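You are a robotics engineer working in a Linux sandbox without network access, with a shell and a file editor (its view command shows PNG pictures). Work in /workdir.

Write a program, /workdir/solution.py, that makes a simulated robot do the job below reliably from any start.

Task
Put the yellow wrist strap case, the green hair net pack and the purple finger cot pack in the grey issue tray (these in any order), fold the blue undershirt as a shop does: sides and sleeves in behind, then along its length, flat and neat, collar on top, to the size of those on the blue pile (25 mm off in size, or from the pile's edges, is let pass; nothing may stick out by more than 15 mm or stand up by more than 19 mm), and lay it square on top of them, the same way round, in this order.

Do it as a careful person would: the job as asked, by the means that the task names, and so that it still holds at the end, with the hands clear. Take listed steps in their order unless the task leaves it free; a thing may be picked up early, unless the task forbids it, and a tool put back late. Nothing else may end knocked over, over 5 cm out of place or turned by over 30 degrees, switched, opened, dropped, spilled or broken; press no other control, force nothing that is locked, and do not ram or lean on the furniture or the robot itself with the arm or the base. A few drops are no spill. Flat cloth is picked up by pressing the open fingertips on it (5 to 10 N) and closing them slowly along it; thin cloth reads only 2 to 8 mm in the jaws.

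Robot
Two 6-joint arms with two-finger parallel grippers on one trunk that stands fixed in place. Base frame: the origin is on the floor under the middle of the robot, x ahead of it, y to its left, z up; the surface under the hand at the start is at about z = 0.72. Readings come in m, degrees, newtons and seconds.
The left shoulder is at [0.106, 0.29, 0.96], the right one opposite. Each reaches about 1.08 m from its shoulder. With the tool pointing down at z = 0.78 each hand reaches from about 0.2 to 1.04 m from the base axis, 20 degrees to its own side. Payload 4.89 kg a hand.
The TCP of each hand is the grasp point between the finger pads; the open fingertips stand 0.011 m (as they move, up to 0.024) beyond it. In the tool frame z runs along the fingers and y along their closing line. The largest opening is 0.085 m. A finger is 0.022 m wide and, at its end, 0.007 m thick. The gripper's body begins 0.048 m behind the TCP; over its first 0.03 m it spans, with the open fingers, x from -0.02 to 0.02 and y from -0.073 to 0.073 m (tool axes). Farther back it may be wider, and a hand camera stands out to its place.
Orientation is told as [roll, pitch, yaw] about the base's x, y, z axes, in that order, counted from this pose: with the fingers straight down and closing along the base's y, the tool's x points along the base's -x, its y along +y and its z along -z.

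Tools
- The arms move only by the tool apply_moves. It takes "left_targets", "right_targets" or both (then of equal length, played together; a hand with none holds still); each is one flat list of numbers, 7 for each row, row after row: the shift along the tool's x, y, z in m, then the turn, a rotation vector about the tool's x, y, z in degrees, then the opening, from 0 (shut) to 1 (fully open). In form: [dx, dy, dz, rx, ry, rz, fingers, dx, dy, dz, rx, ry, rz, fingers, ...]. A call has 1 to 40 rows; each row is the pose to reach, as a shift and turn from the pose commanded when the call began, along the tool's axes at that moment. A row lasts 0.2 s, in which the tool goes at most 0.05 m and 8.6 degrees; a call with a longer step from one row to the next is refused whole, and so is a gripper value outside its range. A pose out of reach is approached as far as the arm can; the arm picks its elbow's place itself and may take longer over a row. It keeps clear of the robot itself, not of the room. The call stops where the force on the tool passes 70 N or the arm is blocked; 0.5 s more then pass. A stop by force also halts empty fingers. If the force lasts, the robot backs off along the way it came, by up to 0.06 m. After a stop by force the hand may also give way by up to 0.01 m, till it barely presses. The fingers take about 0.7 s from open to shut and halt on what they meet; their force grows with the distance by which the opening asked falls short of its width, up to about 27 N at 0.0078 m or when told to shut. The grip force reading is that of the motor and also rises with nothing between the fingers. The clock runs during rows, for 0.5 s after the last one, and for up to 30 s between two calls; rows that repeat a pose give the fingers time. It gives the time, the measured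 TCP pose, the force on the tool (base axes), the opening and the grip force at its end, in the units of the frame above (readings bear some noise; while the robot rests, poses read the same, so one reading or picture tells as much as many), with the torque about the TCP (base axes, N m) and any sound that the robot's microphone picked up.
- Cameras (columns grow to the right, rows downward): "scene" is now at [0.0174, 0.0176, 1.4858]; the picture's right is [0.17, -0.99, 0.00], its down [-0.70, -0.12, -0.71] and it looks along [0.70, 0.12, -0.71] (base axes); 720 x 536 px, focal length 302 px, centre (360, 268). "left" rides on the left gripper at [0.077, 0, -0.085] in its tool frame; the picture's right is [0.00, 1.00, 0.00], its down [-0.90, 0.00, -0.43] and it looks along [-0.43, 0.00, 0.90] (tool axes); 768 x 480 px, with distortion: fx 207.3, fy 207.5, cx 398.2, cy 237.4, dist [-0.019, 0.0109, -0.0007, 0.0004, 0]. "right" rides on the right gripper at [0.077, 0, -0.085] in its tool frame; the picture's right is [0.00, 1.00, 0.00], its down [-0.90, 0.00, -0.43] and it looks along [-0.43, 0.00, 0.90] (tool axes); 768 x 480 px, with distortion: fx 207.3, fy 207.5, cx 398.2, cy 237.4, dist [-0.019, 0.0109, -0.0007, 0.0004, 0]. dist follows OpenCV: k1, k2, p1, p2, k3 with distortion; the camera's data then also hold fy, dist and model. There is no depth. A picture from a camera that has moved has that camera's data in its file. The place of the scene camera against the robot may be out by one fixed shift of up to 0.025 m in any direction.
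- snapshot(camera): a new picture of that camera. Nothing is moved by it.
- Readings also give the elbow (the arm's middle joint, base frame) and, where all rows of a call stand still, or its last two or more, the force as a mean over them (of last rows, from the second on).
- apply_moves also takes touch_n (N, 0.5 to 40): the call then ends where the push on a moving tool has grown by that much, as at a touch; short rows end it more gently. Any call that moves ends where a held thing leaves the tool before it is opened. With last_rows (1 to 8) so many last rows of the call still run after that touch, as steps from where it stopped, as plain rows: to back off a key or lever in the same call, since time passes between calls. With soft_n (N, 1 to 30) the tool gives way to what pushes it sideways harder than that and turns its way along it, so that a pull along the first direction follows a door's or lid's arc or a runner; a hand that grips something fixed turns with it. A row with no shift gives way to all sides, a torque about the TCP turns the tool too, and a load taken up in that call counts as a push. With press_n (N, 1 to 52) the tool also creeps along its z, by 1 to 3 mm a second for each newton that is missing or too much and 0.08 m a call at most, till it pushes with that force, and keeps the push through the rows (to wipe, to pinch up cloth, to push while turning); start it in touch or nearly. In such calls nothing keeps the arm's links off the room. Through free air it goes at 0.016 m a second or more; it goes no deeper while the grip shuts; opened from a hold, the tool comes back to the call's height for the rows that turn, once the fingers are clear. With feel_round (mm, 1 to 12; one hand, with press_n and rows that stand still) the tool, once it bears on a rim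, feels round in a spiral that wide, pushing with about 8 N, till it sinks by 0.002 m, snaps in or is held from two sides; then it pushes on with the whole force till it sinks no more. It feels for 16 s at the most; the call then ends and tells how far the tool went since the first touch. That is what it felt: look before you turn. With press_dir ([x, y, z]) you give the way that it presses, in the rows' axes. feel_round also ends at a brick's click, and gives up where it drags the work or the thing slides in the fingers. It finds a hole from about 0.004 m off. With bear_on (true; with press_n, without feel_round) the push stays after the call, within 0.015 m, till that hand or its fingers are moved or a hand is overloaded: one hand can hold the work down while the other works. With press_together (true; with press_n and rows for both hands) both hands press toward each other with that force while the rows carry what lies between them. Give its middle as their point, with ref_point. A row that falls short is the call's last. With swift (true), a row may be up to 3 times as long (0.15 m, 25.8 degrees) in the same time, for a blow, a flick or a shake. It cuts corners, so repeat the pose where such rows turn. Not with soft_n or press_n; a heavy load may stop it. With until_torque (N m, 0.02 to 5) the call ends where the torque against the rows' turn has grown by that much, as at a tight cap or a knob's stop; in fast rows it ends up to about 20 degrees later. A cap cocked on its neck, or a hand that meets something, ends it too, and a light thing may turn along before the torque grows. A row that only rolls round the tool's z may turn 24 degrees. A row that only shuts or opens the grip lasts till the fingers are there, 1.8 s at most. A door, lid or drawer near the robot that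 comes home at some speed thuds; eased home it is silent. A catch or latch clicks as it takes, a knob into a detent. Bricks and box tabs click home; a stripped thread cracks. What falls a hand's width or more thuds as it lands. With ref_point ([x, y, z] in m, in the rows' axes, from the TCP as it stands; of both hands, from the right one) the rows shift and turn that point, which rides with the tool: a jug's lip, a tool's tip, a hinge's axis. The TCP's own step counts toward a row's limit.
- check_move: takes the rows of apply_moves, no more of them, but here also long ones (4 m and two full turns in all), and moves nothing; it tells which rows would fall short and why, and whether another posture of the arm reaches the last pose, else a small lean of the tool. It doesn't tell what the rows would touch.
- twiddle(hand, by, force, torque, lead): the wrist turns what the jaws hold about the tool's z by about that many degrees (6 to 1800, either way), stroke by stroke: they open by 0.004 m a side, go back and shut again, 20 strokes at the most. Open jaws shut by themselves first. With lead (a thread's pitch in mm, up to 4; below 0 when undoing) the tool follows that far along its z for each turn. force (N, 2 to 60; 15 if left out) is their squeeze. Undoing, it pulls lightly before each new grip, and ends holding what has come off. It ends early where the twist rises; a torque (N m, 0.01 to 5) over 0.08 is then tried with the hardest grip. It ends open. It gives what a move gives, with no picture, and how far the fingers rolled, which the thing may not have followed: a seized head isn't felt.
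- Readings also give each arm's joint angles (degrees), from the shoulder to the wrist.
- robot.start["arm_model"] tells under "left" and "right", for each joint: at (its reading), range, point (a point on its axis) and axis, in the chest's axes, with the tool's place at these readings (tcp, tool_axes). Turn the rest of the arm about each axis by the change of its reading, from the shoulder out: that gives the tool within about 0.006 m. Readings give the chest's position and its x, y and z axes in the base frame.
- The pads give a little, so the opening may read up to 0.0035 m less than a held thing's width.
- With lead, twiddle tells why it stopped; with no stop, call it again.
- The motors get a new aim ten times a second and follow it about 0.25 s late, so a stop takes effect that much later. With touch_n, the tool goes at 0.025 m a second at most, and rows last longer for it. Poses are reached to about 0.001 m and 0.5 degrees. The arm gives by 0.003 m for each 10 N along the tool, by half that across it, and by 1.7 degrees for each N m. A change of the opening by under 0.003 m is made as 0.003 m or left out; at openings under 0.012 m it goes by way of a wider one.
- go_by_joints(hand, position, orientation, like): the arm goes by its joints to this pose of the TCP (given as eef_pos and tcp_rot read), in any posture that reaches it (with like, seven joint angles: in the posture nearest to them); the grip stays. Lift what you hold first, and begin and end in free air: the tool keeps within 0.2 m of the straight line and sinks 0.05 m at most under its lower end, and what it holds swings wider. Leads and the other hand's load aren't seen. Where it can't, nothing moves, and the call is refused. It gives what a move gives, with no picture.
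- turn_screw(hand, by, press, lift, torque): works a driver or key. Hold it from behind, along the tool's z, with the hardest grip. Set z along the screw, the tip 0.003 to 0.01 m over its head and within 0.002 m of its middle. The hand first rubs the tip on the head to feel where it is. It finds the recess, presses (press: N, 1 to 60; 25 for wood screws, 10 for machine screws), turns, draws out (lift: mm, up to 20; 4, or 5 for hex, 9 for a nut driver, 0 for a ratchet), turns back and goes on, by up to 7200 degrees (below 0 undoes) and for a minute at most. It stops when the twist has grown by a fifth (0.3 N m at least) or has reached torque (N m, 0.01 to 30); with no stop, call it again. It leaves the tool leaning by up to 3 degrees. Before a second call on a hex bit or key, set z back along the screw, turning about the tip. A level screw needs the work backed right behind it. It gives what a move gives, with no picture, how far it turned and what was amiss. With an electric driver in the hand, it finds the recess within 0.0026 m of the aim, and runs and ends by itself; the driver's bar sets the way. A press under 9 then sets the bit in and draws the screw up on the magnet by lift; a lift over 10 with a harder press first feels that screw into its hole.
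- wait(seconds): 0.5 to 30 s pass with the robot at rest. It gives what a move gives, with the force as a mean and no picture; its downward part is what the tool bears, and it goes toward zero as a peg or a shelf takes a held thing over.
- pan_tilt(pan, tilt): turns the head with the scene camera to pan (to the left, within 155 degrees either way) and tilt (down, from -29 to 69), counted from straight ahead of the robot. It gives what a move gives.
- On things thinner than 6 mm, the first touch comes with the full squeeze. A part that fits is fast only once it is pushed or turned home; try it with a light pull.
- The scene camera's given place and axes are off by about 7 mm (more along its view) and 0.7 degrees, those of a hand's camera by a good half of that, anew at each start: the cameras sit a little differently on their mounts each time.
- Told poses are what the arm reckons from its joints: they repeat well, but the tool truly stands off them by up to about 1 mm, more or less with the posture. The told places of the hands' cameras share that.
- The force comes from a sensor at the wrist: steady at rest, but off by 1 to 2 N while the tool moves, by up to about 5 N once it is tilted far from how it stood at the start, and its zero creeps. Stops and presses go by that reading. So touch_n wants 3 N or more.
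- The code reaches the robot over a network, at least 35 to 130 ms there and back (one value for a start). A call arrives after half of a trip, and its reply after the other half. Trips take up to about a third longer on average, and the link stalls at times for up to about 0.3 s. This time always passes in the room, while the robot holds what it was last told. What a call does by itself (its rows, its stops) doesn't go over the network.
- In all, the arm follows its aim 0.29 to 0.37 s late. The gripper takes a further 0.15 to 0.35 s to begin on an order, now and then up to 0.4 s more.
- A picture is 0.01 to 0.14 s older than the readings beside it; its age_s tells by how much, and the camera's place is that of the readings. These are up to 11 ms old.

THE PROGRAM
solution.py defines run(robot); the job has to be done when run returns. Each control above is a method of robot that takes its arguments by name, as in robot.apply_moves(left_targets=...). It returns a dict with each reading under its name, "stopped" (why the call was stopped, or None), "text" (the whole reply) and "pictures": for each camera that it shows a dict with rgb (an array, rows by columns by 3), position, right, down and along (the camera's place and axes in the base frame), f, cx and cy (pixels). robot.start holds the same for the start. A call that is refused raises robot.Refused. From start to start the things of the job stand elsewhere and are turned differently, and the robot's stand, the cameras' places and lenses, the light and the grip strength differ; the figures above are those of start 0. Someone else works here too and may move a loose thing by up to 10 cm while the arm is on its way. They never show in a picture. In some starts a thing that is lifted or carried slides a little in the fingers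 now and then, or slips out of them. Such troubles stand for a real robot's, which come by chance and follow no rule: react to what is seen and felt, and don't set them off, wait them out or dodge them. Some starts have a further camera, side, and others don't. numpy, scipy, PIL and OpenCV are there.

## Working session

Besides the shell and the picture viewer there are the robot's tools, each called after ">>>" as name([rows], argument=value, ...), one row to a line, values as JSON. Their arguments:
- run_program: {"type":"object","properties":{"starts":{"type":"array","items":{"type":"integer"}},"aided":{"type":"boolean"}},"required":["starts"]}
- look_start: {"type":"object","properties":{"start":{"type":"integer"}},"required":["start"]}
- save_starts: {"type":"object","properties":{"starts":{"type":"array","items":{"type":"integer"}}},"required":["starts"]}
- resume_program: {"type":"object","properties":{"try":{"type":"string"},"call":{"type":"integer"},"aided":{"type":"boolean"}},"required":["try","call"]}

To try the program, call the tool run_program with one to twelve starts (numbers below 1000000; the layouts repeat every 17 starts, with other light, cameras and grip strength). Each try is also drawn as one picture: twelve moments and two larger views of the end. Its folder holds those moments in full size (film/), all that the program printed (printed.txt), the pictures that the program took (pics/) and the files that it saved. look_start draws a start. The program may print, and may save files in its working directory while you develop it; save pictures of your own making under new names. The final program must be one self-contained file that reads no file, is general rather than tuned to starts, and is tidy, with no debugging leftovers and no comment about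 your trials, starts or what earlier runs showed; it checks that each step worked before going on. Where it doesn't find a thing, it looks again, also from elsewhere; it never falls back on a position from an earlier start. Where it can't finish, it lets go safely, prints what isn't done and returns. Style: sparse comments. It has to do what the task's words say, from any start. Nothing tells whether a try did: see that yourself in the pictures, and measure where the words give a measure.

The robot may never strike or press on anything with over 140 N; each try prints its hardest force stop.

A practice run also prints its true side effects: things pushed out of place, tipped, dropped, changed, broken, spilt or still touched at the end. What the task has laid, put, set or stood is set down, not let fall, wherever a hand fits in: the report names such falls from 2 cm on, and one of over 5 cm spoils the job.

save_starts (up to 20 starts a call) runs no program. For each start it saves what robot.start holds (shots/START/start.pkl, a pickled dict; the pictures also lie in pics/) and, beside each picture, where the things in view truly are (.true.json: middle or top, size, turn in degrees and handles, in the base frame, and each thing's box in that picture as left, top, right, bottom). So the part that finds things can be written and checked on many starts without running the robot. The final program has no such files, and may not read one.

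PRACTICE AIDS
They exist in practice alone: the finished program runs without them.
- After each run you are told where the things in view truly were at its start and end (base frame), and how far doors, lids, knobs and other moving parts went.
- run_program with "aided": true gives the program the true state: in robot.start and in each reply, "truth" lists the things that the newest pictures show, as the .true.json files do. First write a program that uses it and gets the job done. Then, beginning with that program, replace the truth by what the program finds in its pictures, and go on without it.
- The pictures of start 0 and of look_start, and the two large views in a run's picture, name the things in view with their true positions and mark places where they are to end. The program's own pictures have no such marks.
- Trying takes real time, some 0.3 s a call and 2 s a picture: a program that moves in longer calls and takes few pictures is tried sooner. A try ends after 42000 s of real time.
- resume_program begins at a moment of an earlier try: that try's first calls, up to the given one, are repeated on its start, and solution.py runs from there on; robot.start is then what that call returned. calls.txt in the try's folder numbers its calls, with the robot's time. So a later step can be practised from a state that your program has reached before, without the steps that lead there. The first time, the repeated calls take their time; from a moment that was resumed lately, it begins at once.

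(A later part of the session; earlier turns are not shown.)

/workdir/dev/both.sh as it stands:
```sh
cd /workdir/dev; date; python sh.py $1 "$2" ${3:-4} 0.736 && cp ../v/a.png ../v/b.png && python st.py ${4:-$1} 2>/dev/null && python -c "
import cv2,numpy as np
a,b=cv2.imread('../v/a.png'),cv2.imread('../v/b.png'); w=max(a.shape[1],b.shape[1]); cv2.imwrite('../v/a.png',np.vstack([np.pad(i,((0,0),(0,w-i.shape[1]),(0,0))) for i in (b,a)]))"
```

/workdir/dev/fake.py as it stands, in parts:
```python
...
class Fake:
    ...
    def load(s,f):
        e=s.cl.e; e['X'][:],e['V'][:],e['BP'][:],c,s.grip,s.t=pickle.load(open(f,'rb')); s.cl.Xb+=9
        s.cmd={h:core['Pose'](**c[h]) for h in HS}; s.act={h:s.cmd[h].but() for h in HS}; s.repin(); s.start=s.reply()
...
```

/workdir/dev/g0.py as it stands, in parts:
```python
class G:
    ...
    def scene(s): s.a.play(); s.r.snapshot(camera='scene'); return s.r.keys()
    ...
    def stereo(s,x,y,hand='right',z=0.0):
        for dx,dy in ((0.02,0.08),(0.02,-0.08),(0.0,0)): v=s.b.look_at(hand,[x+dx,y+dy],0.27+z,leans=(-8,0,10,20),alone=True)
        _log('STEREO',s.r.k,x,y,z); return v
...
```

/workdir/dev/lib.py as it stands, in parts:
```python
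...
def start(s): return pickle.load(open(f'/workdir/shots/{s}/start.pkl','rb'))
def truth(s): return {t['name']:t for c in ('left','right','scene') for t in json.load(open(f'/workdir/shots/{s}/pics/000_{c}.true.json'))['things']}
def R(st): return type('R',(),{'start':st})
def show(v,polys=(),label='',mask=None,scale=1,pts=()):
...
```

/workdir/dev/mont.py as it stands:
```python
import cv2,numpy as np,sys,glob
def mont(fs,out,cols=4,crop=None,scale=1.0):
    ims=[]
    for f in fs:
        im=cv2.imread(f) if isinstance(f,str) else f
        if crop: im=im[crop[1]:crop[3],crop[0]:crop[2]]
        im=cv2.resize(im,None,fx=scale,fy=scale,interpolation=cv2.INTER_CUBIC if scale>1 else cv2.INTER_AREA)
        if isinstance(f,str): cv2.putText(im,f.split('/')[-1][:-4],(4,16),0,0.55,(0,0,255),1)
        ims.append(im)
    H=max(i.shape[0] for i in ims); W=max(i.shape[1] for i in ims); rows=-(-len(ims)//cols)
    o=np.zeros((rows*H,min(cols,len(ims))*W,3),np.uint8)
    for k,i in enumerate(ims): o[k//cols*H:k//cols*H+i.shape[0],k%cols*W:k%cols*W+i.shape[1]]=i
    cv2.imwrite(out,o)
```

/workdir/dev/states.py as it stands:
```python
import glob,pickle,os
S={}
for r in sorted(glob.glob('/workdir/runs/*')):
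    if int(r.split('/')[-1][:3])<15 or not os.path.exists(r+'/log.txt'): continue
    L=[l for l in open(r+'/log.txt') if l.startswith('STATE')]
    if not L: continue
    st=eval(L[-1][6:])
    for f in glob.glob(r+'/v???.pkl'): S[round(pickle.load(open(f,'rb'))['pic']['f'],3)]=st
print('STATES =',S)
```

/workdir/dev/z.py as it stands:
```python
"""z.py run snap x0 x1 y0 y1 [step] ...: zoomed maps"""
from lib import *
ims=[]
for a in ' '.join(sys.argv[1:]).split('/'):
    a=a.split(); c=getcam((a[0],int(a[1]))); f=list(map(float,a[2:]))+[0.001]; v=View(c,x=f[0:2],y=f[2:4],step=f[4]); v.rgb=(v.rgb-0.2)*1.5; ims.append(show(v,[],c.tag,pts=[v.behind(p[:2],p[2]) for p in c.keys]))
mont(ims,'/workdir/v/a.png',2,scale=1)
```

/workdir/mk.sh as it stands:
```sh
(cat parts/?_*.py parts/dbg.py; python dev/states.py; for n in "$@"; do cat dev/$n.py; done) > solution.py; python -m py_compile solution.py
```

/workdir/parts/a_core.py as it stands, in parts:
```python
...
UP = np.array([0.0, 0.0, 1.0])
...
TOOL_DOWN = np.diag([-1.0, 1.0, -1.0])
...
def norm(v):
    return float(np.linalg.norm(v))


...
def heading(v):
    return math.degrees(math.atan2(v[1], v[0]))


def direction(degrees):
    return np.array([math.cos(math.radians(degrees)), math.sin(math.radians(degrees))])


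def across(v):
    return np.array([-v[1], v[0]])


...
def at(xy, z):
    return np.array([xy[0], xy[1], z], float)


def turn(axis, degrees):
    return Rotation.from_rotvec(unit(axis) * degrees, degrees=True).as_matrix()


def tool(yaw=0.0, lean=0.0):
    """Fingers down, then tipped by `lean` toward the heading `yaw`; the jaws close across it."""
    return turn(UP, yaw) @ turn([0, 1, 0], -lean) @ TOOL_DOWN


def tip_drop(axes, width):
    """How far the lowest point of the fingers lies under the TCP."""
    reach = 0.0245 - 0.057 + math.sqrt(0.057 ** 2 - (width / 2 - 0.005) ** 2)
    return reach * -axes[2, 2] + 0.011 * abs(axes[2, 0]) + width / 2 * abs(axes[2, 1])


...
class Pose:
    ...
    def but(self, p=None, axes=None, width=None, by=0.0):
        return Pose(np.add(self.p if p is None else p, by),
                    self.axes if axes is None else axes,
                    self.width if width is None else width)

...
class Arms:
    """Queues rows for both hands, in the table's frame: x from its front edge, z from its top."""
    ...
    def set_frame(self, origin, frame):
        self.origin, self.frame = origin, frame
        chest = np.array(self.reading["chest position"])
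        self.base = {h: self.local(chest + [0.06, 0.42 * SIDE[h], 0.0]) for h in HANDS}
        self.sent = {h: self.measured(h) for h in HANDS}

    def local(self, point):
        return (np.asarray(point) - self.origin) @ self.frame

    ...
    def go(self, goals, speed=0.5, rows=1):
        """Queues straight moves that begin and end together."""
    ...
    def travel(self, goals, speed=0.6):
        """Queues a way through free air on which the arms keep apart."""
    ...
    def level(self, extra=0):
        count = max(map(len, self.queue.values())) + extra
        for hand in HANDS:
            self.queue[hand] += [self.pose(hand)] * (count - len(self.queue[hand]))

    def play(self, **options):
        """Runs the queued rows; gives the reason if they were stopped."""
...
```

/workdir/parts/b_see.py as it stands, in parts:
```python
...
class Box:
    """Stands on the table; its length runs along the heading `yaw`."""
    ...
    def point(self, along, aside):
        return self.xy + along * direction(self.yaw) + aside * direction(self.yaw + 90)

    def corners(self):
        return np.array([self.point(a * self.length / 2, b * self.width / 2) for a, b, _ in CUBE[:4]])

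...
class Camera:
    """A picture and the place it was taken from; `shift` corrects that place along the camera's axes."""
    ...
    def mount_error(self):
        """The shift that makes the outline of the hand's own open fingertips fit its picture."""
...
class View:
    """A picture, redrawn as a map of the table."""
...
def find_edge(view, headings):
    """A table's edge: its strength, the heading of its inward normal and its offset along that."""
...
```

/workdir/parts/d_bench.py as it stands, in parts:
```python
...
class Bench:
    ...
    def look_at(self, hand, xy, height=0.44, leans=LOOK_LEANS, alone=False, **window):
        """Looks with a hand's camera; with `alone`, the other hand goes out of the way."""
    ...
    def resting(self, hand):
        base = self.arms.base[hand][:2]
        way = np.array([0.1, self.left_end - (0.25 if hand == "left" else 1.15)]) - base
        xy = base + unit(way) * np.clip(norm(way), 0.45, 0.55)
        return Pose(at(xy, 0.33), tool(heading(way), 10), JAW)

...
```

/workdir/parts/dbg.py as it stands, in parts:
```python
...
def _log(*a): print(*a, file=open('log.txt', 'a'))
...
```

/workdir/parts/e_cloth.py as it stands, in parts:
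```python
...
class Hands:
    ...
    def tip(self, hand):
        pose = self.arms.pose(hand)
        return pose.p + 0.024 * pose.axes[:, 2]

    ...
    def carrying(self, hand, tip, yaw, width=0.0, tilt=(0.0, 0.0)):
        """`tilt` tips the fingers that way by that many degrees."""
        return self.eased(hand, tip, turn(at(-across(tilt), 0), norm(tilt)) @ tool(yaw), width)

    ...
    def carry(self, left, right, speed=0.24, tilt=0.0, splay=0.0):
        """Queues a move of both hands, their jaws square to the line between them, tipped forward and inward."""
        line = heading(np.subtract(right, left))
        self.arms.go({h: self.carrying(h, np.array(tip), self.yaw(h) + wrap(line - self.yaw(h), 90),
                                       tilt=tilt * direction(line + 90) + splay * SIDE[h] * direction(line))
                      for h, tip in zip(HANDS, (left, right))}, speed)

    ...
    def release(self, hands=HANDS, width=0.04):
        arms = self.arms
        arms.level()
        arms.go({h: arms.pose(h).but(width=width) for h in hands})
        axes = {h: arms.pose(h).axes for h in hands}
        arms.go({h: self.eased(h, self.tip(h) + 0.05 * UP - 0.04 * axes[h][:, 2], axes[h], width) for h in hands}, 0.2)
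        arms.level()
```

View /workdir/v/a.png

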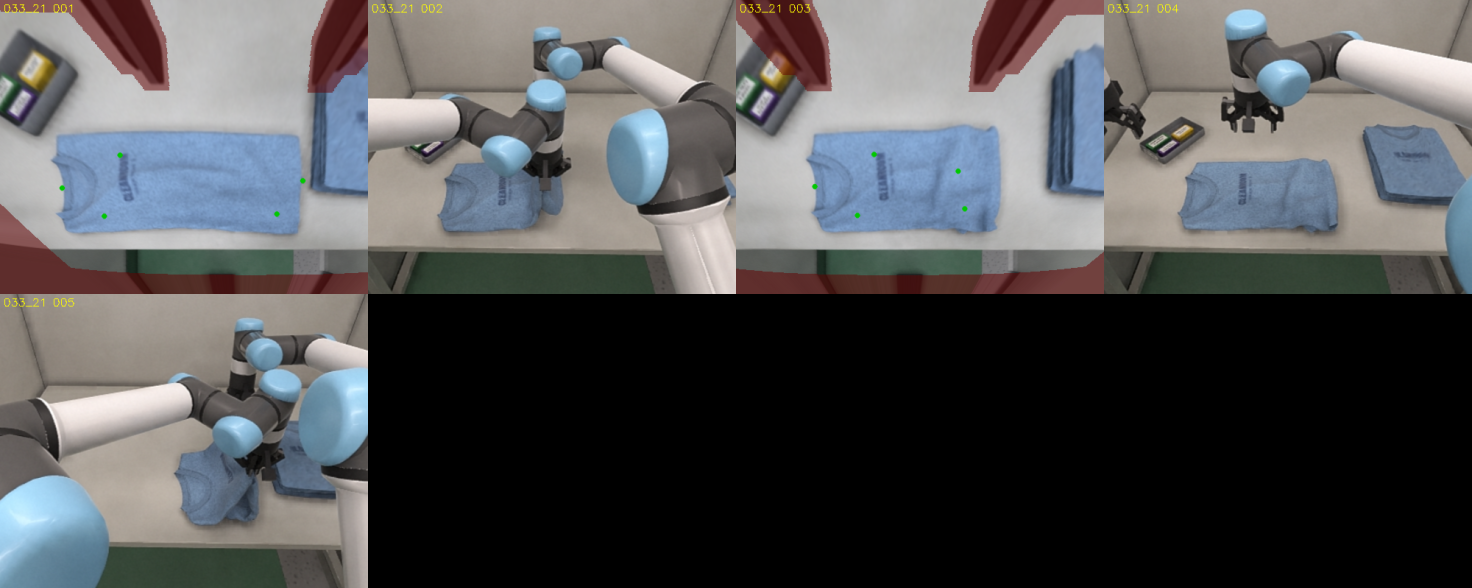

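```bash
cd /workdir/dev && python z.py 031_21 5 -0.02 0.36 -0.05 0.4 0.0007 / 031_21 2 -0.02 0.36 -0.05 0.4 0.0007
```

```text
(no output)
```

View /workdir/v/a.png

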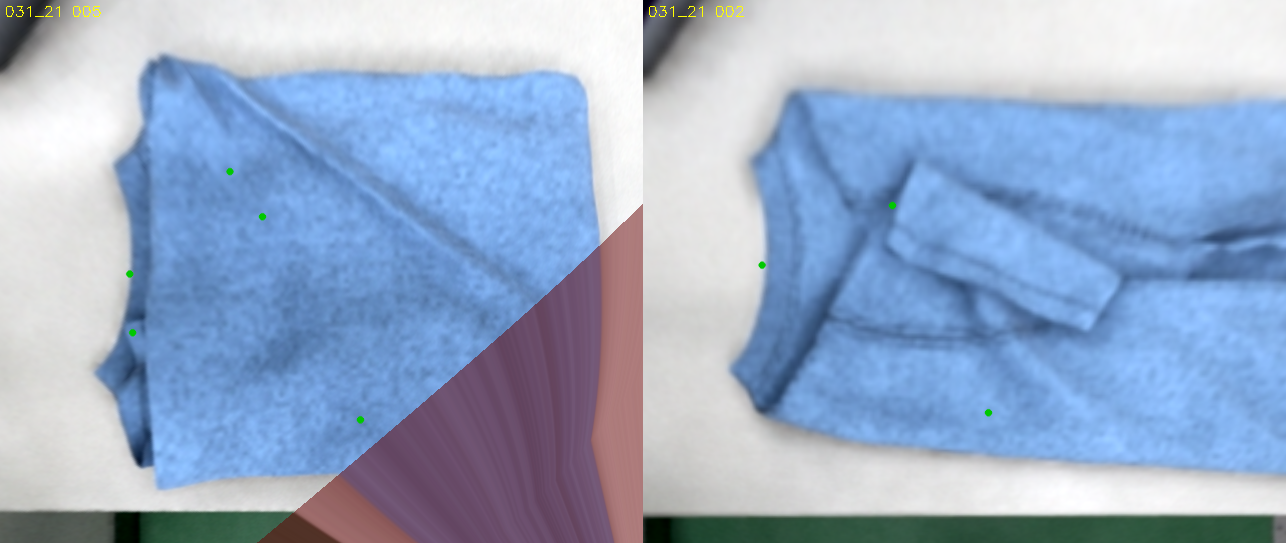

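```bash
cd /workdir && cat >> dev/g0.py <<'E'
    def scoop(s,grips,t=0.014,depth=0.045,gap=0.015,most=35):
        a,h=s.a,s.h
        def pose(k,w):
            edge,inward,yaw,lean=grips[k]; al=min(most,math.degrees(math.asin(min(1,t/w)))); c,n=direction(al); axes=turn(at(-across(inward),0),al)@tool(yaw,lean)
            M=at(edge+inward*(depth-w*c/2),0.007*n+w*n/2+0.011*abs(axes[2,0])-0.0008); return Pose(M-tip_drop(TOOL_DOWN,w)*axes[:,2],axes,w)
        w=depth+gap; a.travel({k:pose(k,w).but(by=0.08*UP) for k in grips}); a.go({k:pose(k,w).but(by=0.008*UP) for k in grips},0.16)
        for q in (w,0.045,0.03,0.02,0.011):
            a.go({k:pose(k,q).but(width=q*(q>0.015)) for k in grips},0.1,2); a.play(); _log('  M',*[np.round(a.reading[k+'_moment']@a.frame@at(across(grips[k][1]),0),2) for k in grips])
E
cat > dev/f3.py <<'E'
@logged
def run(robot):
    g=G(robot); h=g.h; a=g.a; P=g.b.pile
    a.travel({'right':Pose([0.05,0.0,0.2],tool(30),0.06)}); a.level()
    g.scoop({'left':(np.array([0.29,0.287]),direction(-125),-35,0),'right':(np.array([0.055,0.295]),direction(-55),35,5)},depth=0.05,gap=0.012)
    l,r=h.tip('left'),h.tip('right'); w=l[0]-r[0]+0.03; x=(l[0]+r[0])/2; F=-0.012; R=0.28
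    def C(xy,z,yaw,tilt=0,sp=0.24,splay=15): d=direction(yaw+90)*w/2; h.carry(at(xy+d,z),at(xy-d,z),sp,tilt,splay)
    for ang in (10,25,60,90): c,n=direction(ang); C(np.array([x,F+R*c]),0.01+R*n,-90)
    g.scene(); C(np.array([0.15,-0.05]),0.38,-75); C(np.array([0.1,-0.1]),0.39,0,0,0.3); g.scene()
E
sh mk.sh g0 f3 && python dev/dry.py 031_21 8 2500 | grep -v "snap\| M "| cut -c1-250
```

```text
wall 12:56:46
#1 [0s t=219.9] 10 |l [0.281,0.274,0.026] F[0.0,0.0,8.0] w0.062 |r [0.063,0.281,0.026] F[0.0,0.0,8.0] w0.062 
#2 [0s t=220.8] 2 |l [0.277,0.269,0.029] F[0.0,0.0,8.0] w0.045 |r [0.066,0.276,0.03] F[0.0,0.0,8.0] w0.045 
#3 [0s t=221.7] 2 |l [0.275,0.266,0.03] F[0.0,0.0,8.0] w0.03 |r [0.068,0.273,0.031] F[0.0,0.0,8.0] w0.03 
#4 [0s t=222.6] 2 |l [0.274,0.264,0.029] F[0.0,0.0,8.0] w0.02 |r [0.069,0.271,0.03] F[0.0,0.0,8.0] w0.02 
#5 [0s t=223.5] 2 |l [0.272,0.261,0.026] F[0.0,0.0,8.0] w0.004 |r [0.071,0.268,0.027] F[0.0,0.0,8.0] w0.004 
#6 [0s t=227.2] 16 |l [0.283,-0.011,0.314] F[0.0,0.0,8.0] w0.004 |r [0.06,-0.012,0.313] F[0.0,0.0,8.0] w0.004 
#7 [0s t=228.9] 6 |l [0.1,0.013,0.413] F[0.0,0.0,8.0] w0.004 |r [0.1,-0.213,0.413] F[0.0,0.0,8.0] w0.004 
```

```bash
cd /workdir && sed -i 's/w=l\[0\]-r\[0\]+0.03/w=l[0]-r[0]+0.02/' dev/f3.py && sh mk.sh g0 f3
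```

```text
(no output)
```

>>> resume_program(try="031_start21", call=145, aided=true)

```text
start 21: the program ran to its end; ended at 235 s after 10 calls; force stops 0; side effects: undershirt is still touched; picture: runs/034_start21/film.png
truly, at the start (base frame, m): yellow wrist strap case middle [0.678, 0.432, 0.733], turned -84.0 degrees; tray top [0.888, 0.401, 0.724], turned -123.0 degrees; green hair net pack middle [0.568, 0.374, 0.735], turned -91.0 degrees; purple finger cot pack middle [0.488, 0.367, 0.735], turned 80.0 degrees; blue undershirt middle [0.69, -0.026, 0.759], its own corners (two of the hem, then the upper outer ends) [[0.561, 0.005, 0.722], [0.642, -0.012, 0.722], [0.684, -0.096, 0.721], [0.598, 0.086, 0.721]], the middle of its top edge [0.811, -0.023, 0.722], 14% lying open; grey issue tray middle [0.888, 0.401, 0.737], turned -123.0 degrees
truly, at the end (base frame, m): yellow wrist strap case middle [0.922, 0.375, 0.737], turned -33.0 degrees; tray top [0.888, 0.4, 0.724], turned -123.0 degrees; green hair net pack middle [0.858, 0.448, 0.739], turned -33.0 degrees; purple finger cot pack middle [0.828, 0.399, 0.739], turned 146.0 degrees; blue undershirt middle [0.552, -0.108, 0.989], its own corners (two of the hem, then the upper outer ends) [[0.549, -0.026, 1.083], [0.598, -0.176, 1.139], [0.565, -0.088, 1.028], [0.524, -0.169, 0.998]], the middle of its top edge [0.553, -0.1, 1.128], 7% lying open
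wall 12:57:01
```

```bash
cd /workdir/dev && python sh.py 034_21 "" 3 1.2
```

```text
#1 t221.3 10 |l [.281,.275,.026] F[-.1,-.1,1.7] w0.0623 |r [.062,.281,.027] F[.6,-.8,1.9] w0.0623 
  M -.0 0.05
#2 t223.7 2 |l [.278,.27,.03] F[.2,.3,.8] w0.0456 |r [.066,.276,.03] F[.6,.5,2.1] w0.0445 
  M -.06 0.06
#3 t225.3 2 |l [.276,.266,.031] F[-.6,.1,.0] w0.0293 |r [.067,.273,.031] F[.2,-.5,2.1] w0.0289 
  M -.05 -.03
#4 t226.9 2 |l [.274,.265,.03] F[-.5,.3,1.2] w0.0196 |r [.069,.271,.03] F[-.7,-.4,1.5] w0.0192 
  M -.01 0.0
#5 t228.8 2 |l [.272,.261,.03] F[-2.3,-.2,7.5] w0.0091 |r [.072,.268,.03] F[.8,-1.4,6.5] w0.0097 
  M -.18 -.15
#6 t232.7 16 |l [.276,-.011,.313] F[-3.5,.4,-1.2] w0.0087 |r [.065,-.012,.312] F[2.8,-.1,-1.3] w0.0091 
  snap v001 scene [[.244,-.011,.263],[.121,.007,.322],[.193,-.022,.217],[.08,-.008,.171],[.162,.033,.303]] top 1.052
#7 t234.6 6 |l [.099,.003,.413] F[3.9,-16.4,-.9] w0.0091 |r [.1,-.204,.413] F[-4.5,15.7,-1.2] w0.0101 
  snap v002 scene [[.09,-.026,.363],[.138,-.176,.419],[.105,-.088,.308],[.064,-.169,.278],[.093,-.1,.408]] top 1.153
```

View /workdir/v/a.png

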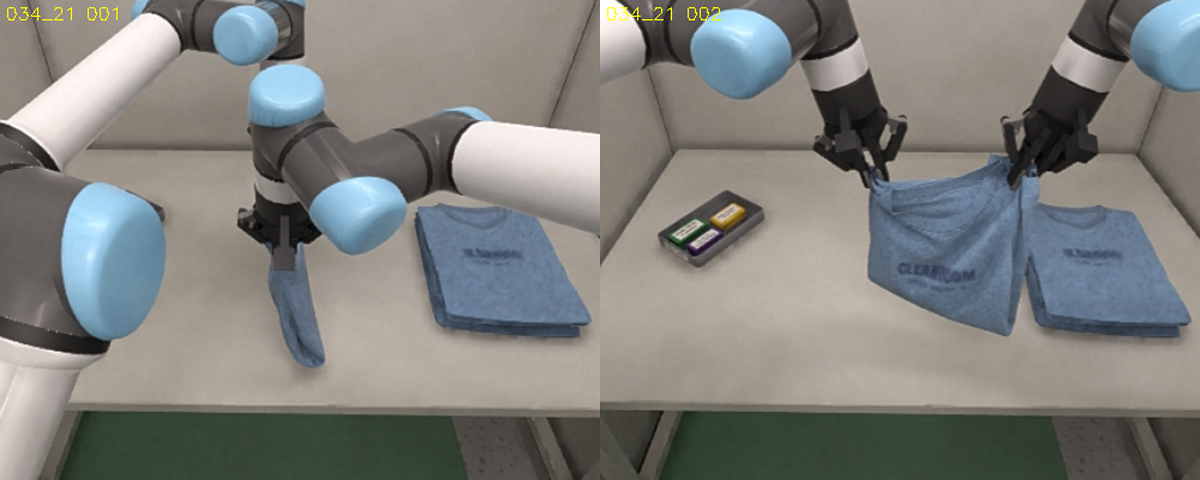

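```bash
cd /workdir && cat > dev/f3.py <<'E'
@logged
def run(robot):
    g=G(robot); h=g.h; a=g.a; P=g.b.pile; w=norm(h.tip('left')-h.tip('right'))-0.007
    def C(xy,z,yaw,tilt=0,sp=0.24,splay=15): d=direction(yaw+90)*w/2; h.carry(at(xy+d,z),at(xy-d,z),sp,tilt,splay)
    C(np.array([0.1,-0.1]),0.39,0); g.scene()
    o=np.array([-0.09,0.06]); C(P.point(-0.2,0)+o,0.36,P.yaw,0,0.24); a.level(1)
    for ang in (85,60,35): c,n=direction(ang); C(P.point(-0.18+0.28*c,0)+o,0.01+0.28*n,P.yaw)
    g.scene(); C(P.point(0.11,0)+o,0.085,P.yaw,-20); g.scene(); h.release(['left']); a.travel({'left':g.b.resting('left')}); g.scene()
    t=h.tip('right'); a.go({'right':h.carrying('right',t-at(o,0),h.yaw('right'),tilt=(-25,15))},0.15); g.scene(); h.release(['right']); g.stereo(*P.xy+[0.02,0],z=0.057); g.b.look_at('right',P.xy+[0.06,0])
E
sh mk.sh g0 f3 && python dev/dry.py 034_21 2 500 | grep -v "snap\| M "| cut -c1-250; tail -n 1 runs/034_start21/calls.txt
```

```text
wall 13:02:55
5 |r [0.391,-0.488,0.232] F[0.0,0.0,8.0] w0.085 
STEREO 8 0.3381354675292969 -0.487712158203125 0.057
#9 [0s t=248.9] 3 |l [0.1,0.369,0.33] F[0.0,0.0,8.0] w0.085 |r [0.309,-0.488,0.37] F[0.0,0.0,8.0] w0.085 

155 234.6 s snapshot
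```

>>> resume_program(try="034_start21", call=155, aided=true)

```text
start 21: the program ran to its end; ended at 254 s after 19 calls; force stops 0; side effects: none; picture: runs/035_start21/film.png
truly, at the start (base frame, m): yellow wrist strap case middle [0.678, 0.432, 0.733], turned -84.0 degrees; tray top [0.888, 0.401, 0.724], turned -123.0 degrees; green hair net pack middle [0.568, 0.374, 0.735], turned -91.0 degrees; purple finger cot pack middle [0.488, 0.367, 0.735], turned 80.0 degrees; blue undershirt middle [0.69, -0.026, 0.759], its own corners (two of the hem, then the upper outer ends) [[0.561, 0.005, 0.722], [0.642, -0.012, 0.722], [0.684, -0.096, 0.721], [0.598, 0.086, 0.721]], the middle of its top edge [0.811, -0.023, 0.722], 14% lying open; grey issue tray middle [0.888, 0.401, 0.737], turned -123.0 degrees
truly, at the end (base frame, m): yellow wrist strap case middle [0.922, 0.375, 0.737], turned -33.0 degrees; tray top [0.888, 0.4, 0.724], turned -123.0 degrees; green hair net pack middle [0.858, 0.448, 0.739], turned -33.0 degrees; purple finger cot pack middle [0.828, 0.399, 0.739], turned 146.0 degrees; blue undershirt middle [0.773, -0.505, 0.793], its own corners (two of the hem, then the upper outer ends) [[0.885, -0.452, 0.79], [0.946, -0.584, 0.786], [0.825, -0.489, 0.788], [0.768, -0.574, 0.798]], the middle of its top edge [0.916, -0.507, 0.797], 24% lying open; folded blue undershirt middle [0.785, -0.467, 0.769], turned -97.0 degrees; folded blue undershirt middle [0.799, -0.468, 0.749], turned -92.0 degrees; folded blue undershirt middle [0.793, -0.466, 0.729], turned -95.0 degrees
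wall 13:07:42
```

```bash
cd /workdir && sh dev/both.sh 035_21
```

```text
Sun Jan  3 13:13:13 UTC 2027
#1 t235.7 1 |l [.101,.0,.413] F[3.0,-13.4,-.5] w0.0091 |r [.101,-.201,.413] F[-4.8,11.7,-1.2] w0.0097 
  snap v001 scene [[.09,-.026,.361],[.141,-.175,.418],[.104,-.089,.307],[.066,-.17,.277],[.094,-.099,.407]] top 1.153
#2 t239.7 16 |l [.267,-.324,.187] F[1.5,-15.7,.0] w0.0087 |r [.27,-.536,.2] F[-4.2,14.6,-1.3] w0.0101 
  snap v002 scene [[.272,-.364,.141],[.311,-.509,.204],[.254,-.421,.1],[.194,-.516,.084],[.266,-.431,.186]] top 0.94
#3 t241.1 3 |l [.325,-.319,.098] F[-.4,-17.9,3.1] w0.0087 |r [.339,-.539,.115] F[-4.8,17.3,.8] w0.0101 
  snap v003 scene [[.326,-.368,.072],[.379,-.51,.105],[.279,-.422,.065],[.213,-.509,.078],[.329,-.43,.1]] top 0.863
#4 t244.7 10 |l [.105,.376,.336] F[.5,.6,.2] w0.0847 |r [.341,-.545,.114] F[-1.3,-1.0,.1] w0.0091 
  snap v004 scene [[.347,-.396,.069],[.395,-.526,.085],[.281,-.426,.067],[.215,-.511,.079],[.368,-.449,.078]] top 0.862
#5 t246.2 4 |r [.426,-.603,.118] F[-1.6,.6,-.7] w0.0091 
  snap v005 scene [[.425,-.452,.07],[.483,-.585,.099],[.366,-.49,.069],[.308,-.574,.079],[.455,-.508,.083]] top 0.86
  snap v006 right [[.425,-.452,.07],[.486,-.584,.066],[.365,-.489,.068],[.308,-.574,.078],[.456,-.507,.077]] top 0.828
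STEREO 8 0.3381354675292969 -.487712158203125 0.057
```

View /workdir/v/a.png

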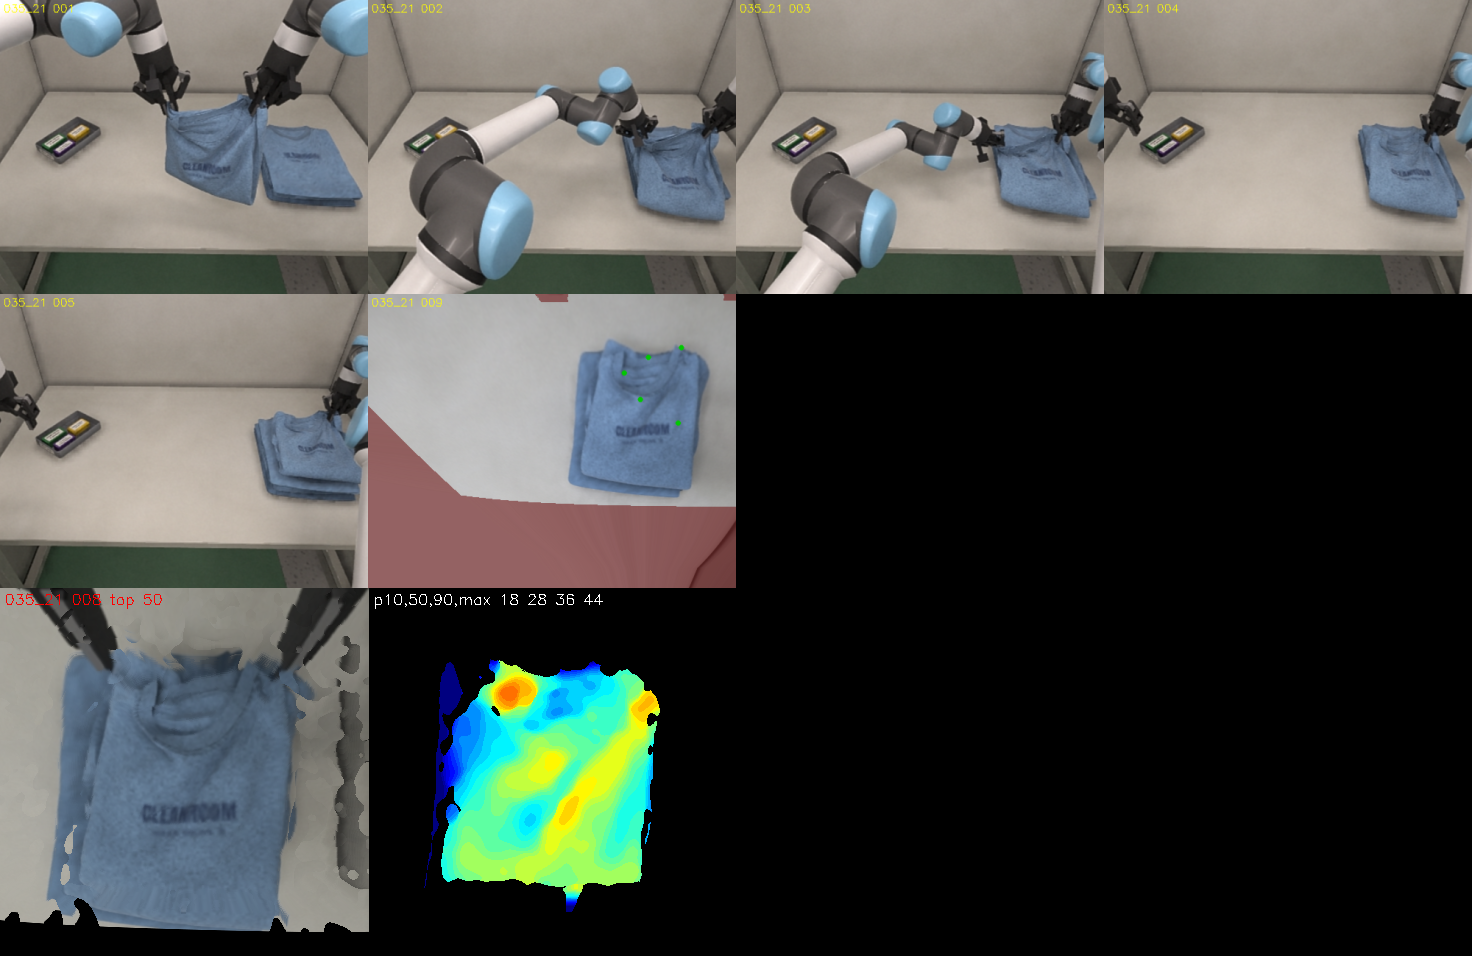

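```bash
cd /workdir && cp dev/f3.py dev/f_lay.py; cat dev/p1.py | head -30; cat dev/fake.py | head -60; python - <<'E'
import json
print(json.load(open('/workdir/shots/0/pics/000_scene.true.json')))
E
```

```text
from lib import *
ims=[];S=[]
for s in range(17):
    st=start(s); a=Arms(R(st)); T=truth(s); t0=time.time(); out=[]
    for cam in ('scene','left','right'):
        sh=Camera(a,cam,st['pictures'][cam]).mount_error() if cam in HANDS else np.zeros(3); S.append(sh); v=View(Camera(a,cam,st['pictures'][cam],sh),(-0.1,1.1),(-0.9,0.7)); sc,an,d=find_edge(v,np.arange(-70,70,0.5)); out.append((round(float(sc),1),float(an),round(float(d),3)))
    a.set_frame(a.origin+at(direction(an)*d,0),turn(UP,an)); t1=time.time()
    v=View(Camera(a,'right',st['pictures']['right'],sh)); out+=[np.round(sh*1000),np.round(find_edge(v,[-90]),3)]; P=[]
    for n,t in sorted(T.items()):
        if n[:4] in('blue','grey'): continue
        b=find_tray(v) if n=='tray' else find_pack(v,n.split()[0])
        if b: P.append(b.shadow(v.eye)); out.append(f"{n[0]}{np.round((b.xy-a.local(t.get('centre') or t['top'])[:2])*1000)}{wrap(b.yaw+an-t['yaw'],90):.0f} {b.length*1000:.0f}x{b.width*1000:.0f}")
        else: out.append(n[0]+' none')
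    print(s,*out,round(time.time()-t1,1)); ims.append(show(v,P,s,v.mask('blue'),0.45))
mont(ims,'/workdir/v/a.png',4)

S=np.array(S); S=S[np.arange(len(S))%3>0]; print(S.mean(0),S.std(0))"""Stand-in robot with the real API around the stand-in cloth."""
import numpy as np, cv2, pickle, math, copy
from scipy.spatial.transform import Rotation as Rot
from cloth import *
from mont import mont
core={}; exec(open('/workdir/dev/core_old.py').read(),core)
turn,tool,tip_drop,UP,TD=[core[k] for k in('turn','tool','tip_drop','UP','TOOL_DOWN')]
HS=('left','right'); I3=np.eye(3)
# table edge x, table left y, table yaw, pile x, y, yaw
LAY={0:(.55,.57,0,.86,-.49,-18),1:(.50,.56,0,.85,-.51,-1),2:(.55,.6,0,.80,-.41,-11),3:(.49,.55,0,.81,-.55,-2),4:(.435,.6,0,.745,-.50,-3),5:(.45,.58,0,.73,-.38,-7),6:(.46,.62,0,.82,-.41,3),7:(.49,.55,0,.73,-.47,0),
8:(.44,.62,0,.78,-.45,-17),9:(.49,.59,0,.78,-.46,-17),10:(.44,.6,0,.72,-.55,4),11:(.43,.58,0,.73,-.44,15),12:(.52,.6,0,.80,-.56,15),13:(.72,.07,-45,.2,-.93,-45),14:(.83,.03,-45,.33,-.95,-45),15:(.44,.61,0,.70,-.39,10),16:(.45,.64,0,.79,-.36,-18)}
class Refused(Exception): pass
def bar(a,b,r,n=8):
    z=core['unit'](b-a); x=core['unit'](np.cross(z,[0.3,0.5,0.81])); y=np.cross(z,x); t=np.arange(n+1)*2*np.pi/n; o=r*(np.cos(t)[:,None]*x+np.sin(t)[:,None]*y)
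    A,B=a+o,b+o; return np.vstack([np.stack(q,1) for q in((A[:-1],A[1:],B[1:]),(A[:-1],B[1:],B[:-1]),(A[:-1],A[1:],A[1:]*0+a-z*r*.6),(B[:-1],B[1:],B[1:]*0+b+z*r*.6))])
class Fake:
    Refused=Refused
    def __init__(s,lay=4,mu_t=0.5,mu_p=0.6,verbose=False,**kw):
        kw={'sp':0.018,'bend':0.012,'h':0.0018,**kw}; s.cl=Cloth(**kw); s.verbose=verbose; s.ims=[]; s.notes=[]; s.t=0; s.calls=0
        st=pickle.load(open(f'/workdir/shots/{lay}/start.pkl','rb')); s.cams={k:{a:b for a,b in v.items() if a!='rgb'} for k,v in st['pictures'].items()}
        s.kin=core['Arms'](type('R',(),{'start':st})); s.st={k:v for k,v in st.items() if k!='pictures'}
        s.cmd={h:s.kin.measured(h) for h in HS}; s.act={h:s.cmd[h].but() for h in HS}; s.grip={h:None for h in HS}; s.F={h:np.zeros(3) for h in HS}; s.head=(0,40)
        ex,ly,ty,px,py,pa=LAY[lay]; R=turn(UP,ty); c=np.array([ex,ly,0.7075])+R@[0.4,-0.7,0]; s.edge=ex
        s.cl.box(0,c,R,[0.396,0.696,0.0085],mu_t,0.005); s.things=[(box_tris(c,R,[0.4,0.7,0.0125],0.2),(175,172,165)),(box_tris([0.3,0,-0.01],I3,[1.2,1.5,0.01],0.2),(60,100,70))]
        s.pile=(np.array([px,py,0.7495]),turn(UP,pa)); s.cl.box(1,*s.pile,[0.157,0.127,0.0215],mu_p,0.009); s.things+=[(box_tris(*s.pile,[0.165,0.135,0.0295]),(92,128,170)),(box_tris(s.pile[0]+s.pile[1]@[0.02,0,0.0295],s.pile[1],[0.013,0.06,0.0003]),(55,75,110))]
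        import json; tr=[t for t in json.load(open(f'/workdir/shots/{lay}/pics/000_scene.true.json'))['things'] if t['name']=='tray'][0]
        s.tray=(np.array(tr['top'][:2]+[0.7375]),turn(UP,tr['yaw'])); s.cl.box(2,*s.tray,[0.067,0.102,0.0145],0.4,0.004); s.things+=[(box_tris(*s.tray,[0.07,0.105,0.0175]),(95,95,100))]
        s.flat([0.8,0.02],180,1); s.start=s.reply(); s.film=None
    def flat(s,c,head,up):
        cl=s.cl; a=np.r_[core['direction'](head),0]; b=np.cross(UP,a)*up
        cl.set(np.r_[c,0.7835]+np.outer(0.3175-cl.UV[:,1],a)+np.outer(cl.UV[:,0],b)+np.outer(0.001*cl.side*up,UP))
    def save(s,f): pickle.dump((s.cl.e['X'],s.cl.e['V'],s.cl.e['BP'],{h:vars(s.cmd[h]) for h in HS},s.grip,s.t),open(f,'wb'))
    def load(s,f):
        e=s.cl.e; e['X'][:],e['V'][:],e['BP'][:],c,s.grip,s.t=pickle.load(open(f,'rb')); s.cl.Xb+=9
        s.cmd={h:core['Pose'](**c[h]) for h in HS}; s.act={h:s.cmd[h].but() for h in HS}; s.repin(); s.start=s.reply()
    def shift(s,R,c0,c1):
        e=s.cl.e; s.cl.set((s.cl.x-c0)@R.T+c1); e['BP'][:,:3]=e['BP'][:,:3]@R.T
    def uv(s,u,v):
        d=np.linalg.norm(s.cl.UV-[u,v],axis=1); k=np.argsort(d)[:3]; w=1/(d[k]+1e-4)**2; return w@s.cl.x[k]/w.sum()
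    def floor(s,p):
        q=(p-s.pile[0])@s.pile[1]; return np.where((abs(q[...,0])<0.165)&(abs(q[...,1])<0.135),0.779,0.72)
    def repin(s): s.cl.pin(np.concatenate([np.zeros(0,int)]+[s.grip[h]['i'] for h in HS if s.grip[h]]))
    def width(s,h): g=s.grip[h]; return max(s.act[h].width,g['w'] if g else 0)
    def reply(s,stopped=None):
        r=dict(s.st); r.update(stopped=stopped,text='',pictures={},time_s=round(s.t,1))
        for h in HS:
            a=s.act[h]; r.update({h+'_eef_pos':a.p.round(4).tolist(),h+'_tcp_rot':Rot.from_matrix(a.axes@TD).as_euler('xyz',degrees=True).tolist(),h+'_wrist_force':s.F[h].round(1).tolist(),h+'_gripper_width':round(s.width(h),4),h+'_finger_force':20.0*(a.width<0.002)})
        return r
    def tick(s,aim):
        cl=s.cl; DT=0.02; tg=[]; x=cl.x
        for h in HS:
            a=s.act[h]; w0=a.width; n=a.toward(aim[h],DT/0.16); n.width=w0+np.clip(aim[h].width-w0,-0.12*DT,0.12*DT); g=s.grip[h]
            pen=float(s.floor(n.p))+0.002-(aim[h].p[2]-tip_drop(n.axes,n.width)); low=float(s.floor(n.p))+0.001+tip_drop(n.axes,n.width)
            fz=max(pen,0)*3300*(n.p[2]<low+0.002); n.p[2]=max(n.p[2],low); s.act[h]=n; F=np.array([0,0,fz]); tip=tip_drop(TD,n.width)
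            if g is None and n.width<w0 and w0<0.07 and s.closing[h]:
                q=(x-n.p)@n.axes; zt=n.p[2]-tip_drop(n.axes,n.width); nz=n.axes[2]
                if zt-float(s.floor(n.p))<0.04:
                    c=n.p+n.axes[:,2]*tip-n.axes[:,0]*0.011*np.clip(nz[0]*8,-1,1); ey=core['unit'](n.axes[:,1]*[1,1,0]); ex=np.cross(ey,-UP); A=np.stack([ex,ey,-UP],1); d=(x-c)@A
                    m=(abs(d[:,0])<0.0125)&(abs(d[:,1])<w0/2+0.002)&(x[:,2]>zt-0.004)&(x[:,2]<zt+0.06)
                else: c=n.p+n.axes[:,2]*tip; A=n.axes; d=(x-c)@A; m=(abs(d[:,0])<0.014)&(abs(d[:,1])<w0/2)&(d[:,2]<0)&(d[:,2]>-0.045)
{'time_s': 0.0, 'things': [{'name': 'yellow wrist strap case', 'centre': [0.855, 0.353, 0.733], 'size': [0.08, 0.048, 0.026], 'yaw': -100.0, 'tilt': 0, 'foot_top_z': [0.72, 0.746], 'box': [297, 240, 321, 255]}, {'name': 'tray', 'top': [1.048, 0.251, 0.724], 'size': [0.134, 0.204], 'yaw': -70.0}, {'name': 'green hair net pack', 'centre': [0.752, 0.376, 0.735], 'size': [0.084, 0.044, 0.03], 'yaw': -115.0, 'tilt': 0, 'foot_top_z': [0.72, 0.75], 'box': [281, 254, 308, 276]}, {'name': 'purple finger cot pack', 'centre': [0.655, 0.399, 0.735], 'size': [0.076, 0.034, 0.03], 'yaw': -97.0, 'tilt': 0, 'foot_top_z': [0.72, 0.75], 'box': [266, 275, 292, 292]}, {'name': 'blue undershirt', 'centre': [0.743, -0.088, 0.759], 'corners': [[0.767, -0.213, 0.766], [0.885, -0.113, 0.723], [0.666, 0.057, 0.733], [0.603, -0.113, 0.725]], 'top_z': 0.832, 'own_corners': [[0.633, -0.015, 0.722], [0.703, -0.058, 0.722], [0.714, -0.151, 0.721], [0.696, 0.049, 0.721]], 'lies_open': 0.14, 'neck': [0.858, -0.127, 0.722], 'box': [379, 247, 466, 318]}]}
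```

```bash
cd /workdir/dev && cat > lay.py <<'E'
from lib import *
ims=[]
for s in range(17):
    st=start(s); a=Arms(R(st)); T=truth(s)
    sh=Camera(a,'right',st['pictures']['right']).mount_error(); v=View(Camera(a,'right',st['pictures']['right'],sh),(-0.1,1.1),(-0.9,0.7)); sc,an,d=find_edge(v,np.arange(-70,70,0.5))
    a.set_frame(a.origin+at(direction(an)*d,0),turn(UP,an)); v=View(Camera(a,'right',st['pictures']['right'],sh),x=(0,0.6),y=(0.2,0.9)); L=-find_edge(v,[-90])[2]
    t=T['blue undershirt']; K=a.local(t['own_corners']+[t['neck']]); tr=a.local(T['tray']['top']); tb=Box(*tr[:2],T['tray']['yaw']-an+90,0.21,0.14,0.035)
    v=View(Camera(a,'scene',st['pictures']['scene']),x=(-0.1,0.8),y=(L-1.45,L+0.05),step=0.003)
    circ=lambda h,r:[a.base[h][:2]+r*direction(q) for q in range(0,360,3)]
    ims.append(show(v,[circ('left',0.92),circ('left',1.06),circ('right',0.92),tb.corners()],s,scale=0.62,pts=K))
    print(s,an,'base',np.round(a.base['left'][:2],2),np.round(a.base['right'][:2],2),'L %.2f'%L,'tray x>%.2f y>%.2f'%tuple(tb.corners().min(0)),'heap',np.round(a.local(t['centre'])[:2],2),'dir',round(heading(K[3]-a.local(t['centre']))))
mont(ims,'/workdir/v/a.png',5)
E
python lay.py
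```

```text
0 0.5 base [-0.49  0.42] [-0.5  -0.42] L 0.56 tray x>0.37 y>0.14 heap [ 0.19 -0.09] dir 108
1 0.0 base [-0.44  0.42] [-0.44 -0.42] L 0.58 tray x>0.33 y>0.27 heap [ 0.29 -0.05] dir 108
2 -0.5 base [-0.5   0.42] [-0.49 -0.42] L 0.63 tray x>0.26 y>0.38 heap [ 0.25 -0.08] dir 108
3 0.5 base [-0.44  0.42] [-0.45 -0.42] L 0.56 tray x>0.36 y>0.16 heap [ 0.22 -0.17] dir 119
4 0.0 base [-0.4   0.42] [-0.4  -0.42] L 0.62 tray x>0.30 y>0.29 heap [ 0.23 -0.03] dir 129
5 0.0 base [-0.4   0.42] [-0.4  -0.42] L 0.63 tray x>0.32 y>0.19 heap [0.19 0.01] dir 117
6 0.0 base [-0.4   0.42] [-0.4  -0.42] L 0.62 tray x>0.33 y>0.30 heap [ 0.26 -0.01] dir 103
7 0.0 base [-0.45  0.42] [-0.45 -0.42] L 0.56 tray x>0.27 y>0.20 heap [ 0.22 -0.15] dir 104
8 0.0 base [-0.4   0.42] [-0.4  -0.42] L 0.62 tray x>0.31 y>0.25 heap [ 0.32 -0.07] dir 124
9 0.5 base [-0.44  0.42] [-0.45 -0.42] L 0.57 tray x>0.27 y>0.22 heap [ 0.26 -0.12] dir 105
10 0.0 base [-0.4   0.42] [-0.4  -0.42] L 0.62 tray x>0.32 y>0.29 heap [0.28 0.02] dir 141
11 0.0 base [-0.4   0.42] [-0.4  -0.42] L 0.62 tray x>0.37 y>0.27 heap [0.27 0.01] dir 97
12 0.5 base [-0.44  0.42] [-0.45 -0.42] L 0.55 tray x>0.27 y>0.25 heap [ 0.2  -0.14] dir 117
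13 -45.0 base [-0.72  0.34] [-0.12 -0.25] L 0.57 tray x>0.29 y>0.15 heap [ 0.26 -0.05] dir 93
14 -45.0 base [-0.82  0.34] [-0.22 -0.25] L 0.23 tray x>0.27 y>0.26 heap [ 0.25 -0.07] dir 139
15 0.0 base [-0.4   0.42] [-0.4  -0.42] L 0.66 tray x>0.29 y>0.26 heap [ 0.3  -0.01] dir 141
16 0.0 base [-0.4   0.42] [-0.4  -0.42] L 0.65 tray x>0.27 y>0.29 heap [0.29 0.07] dir 127
```

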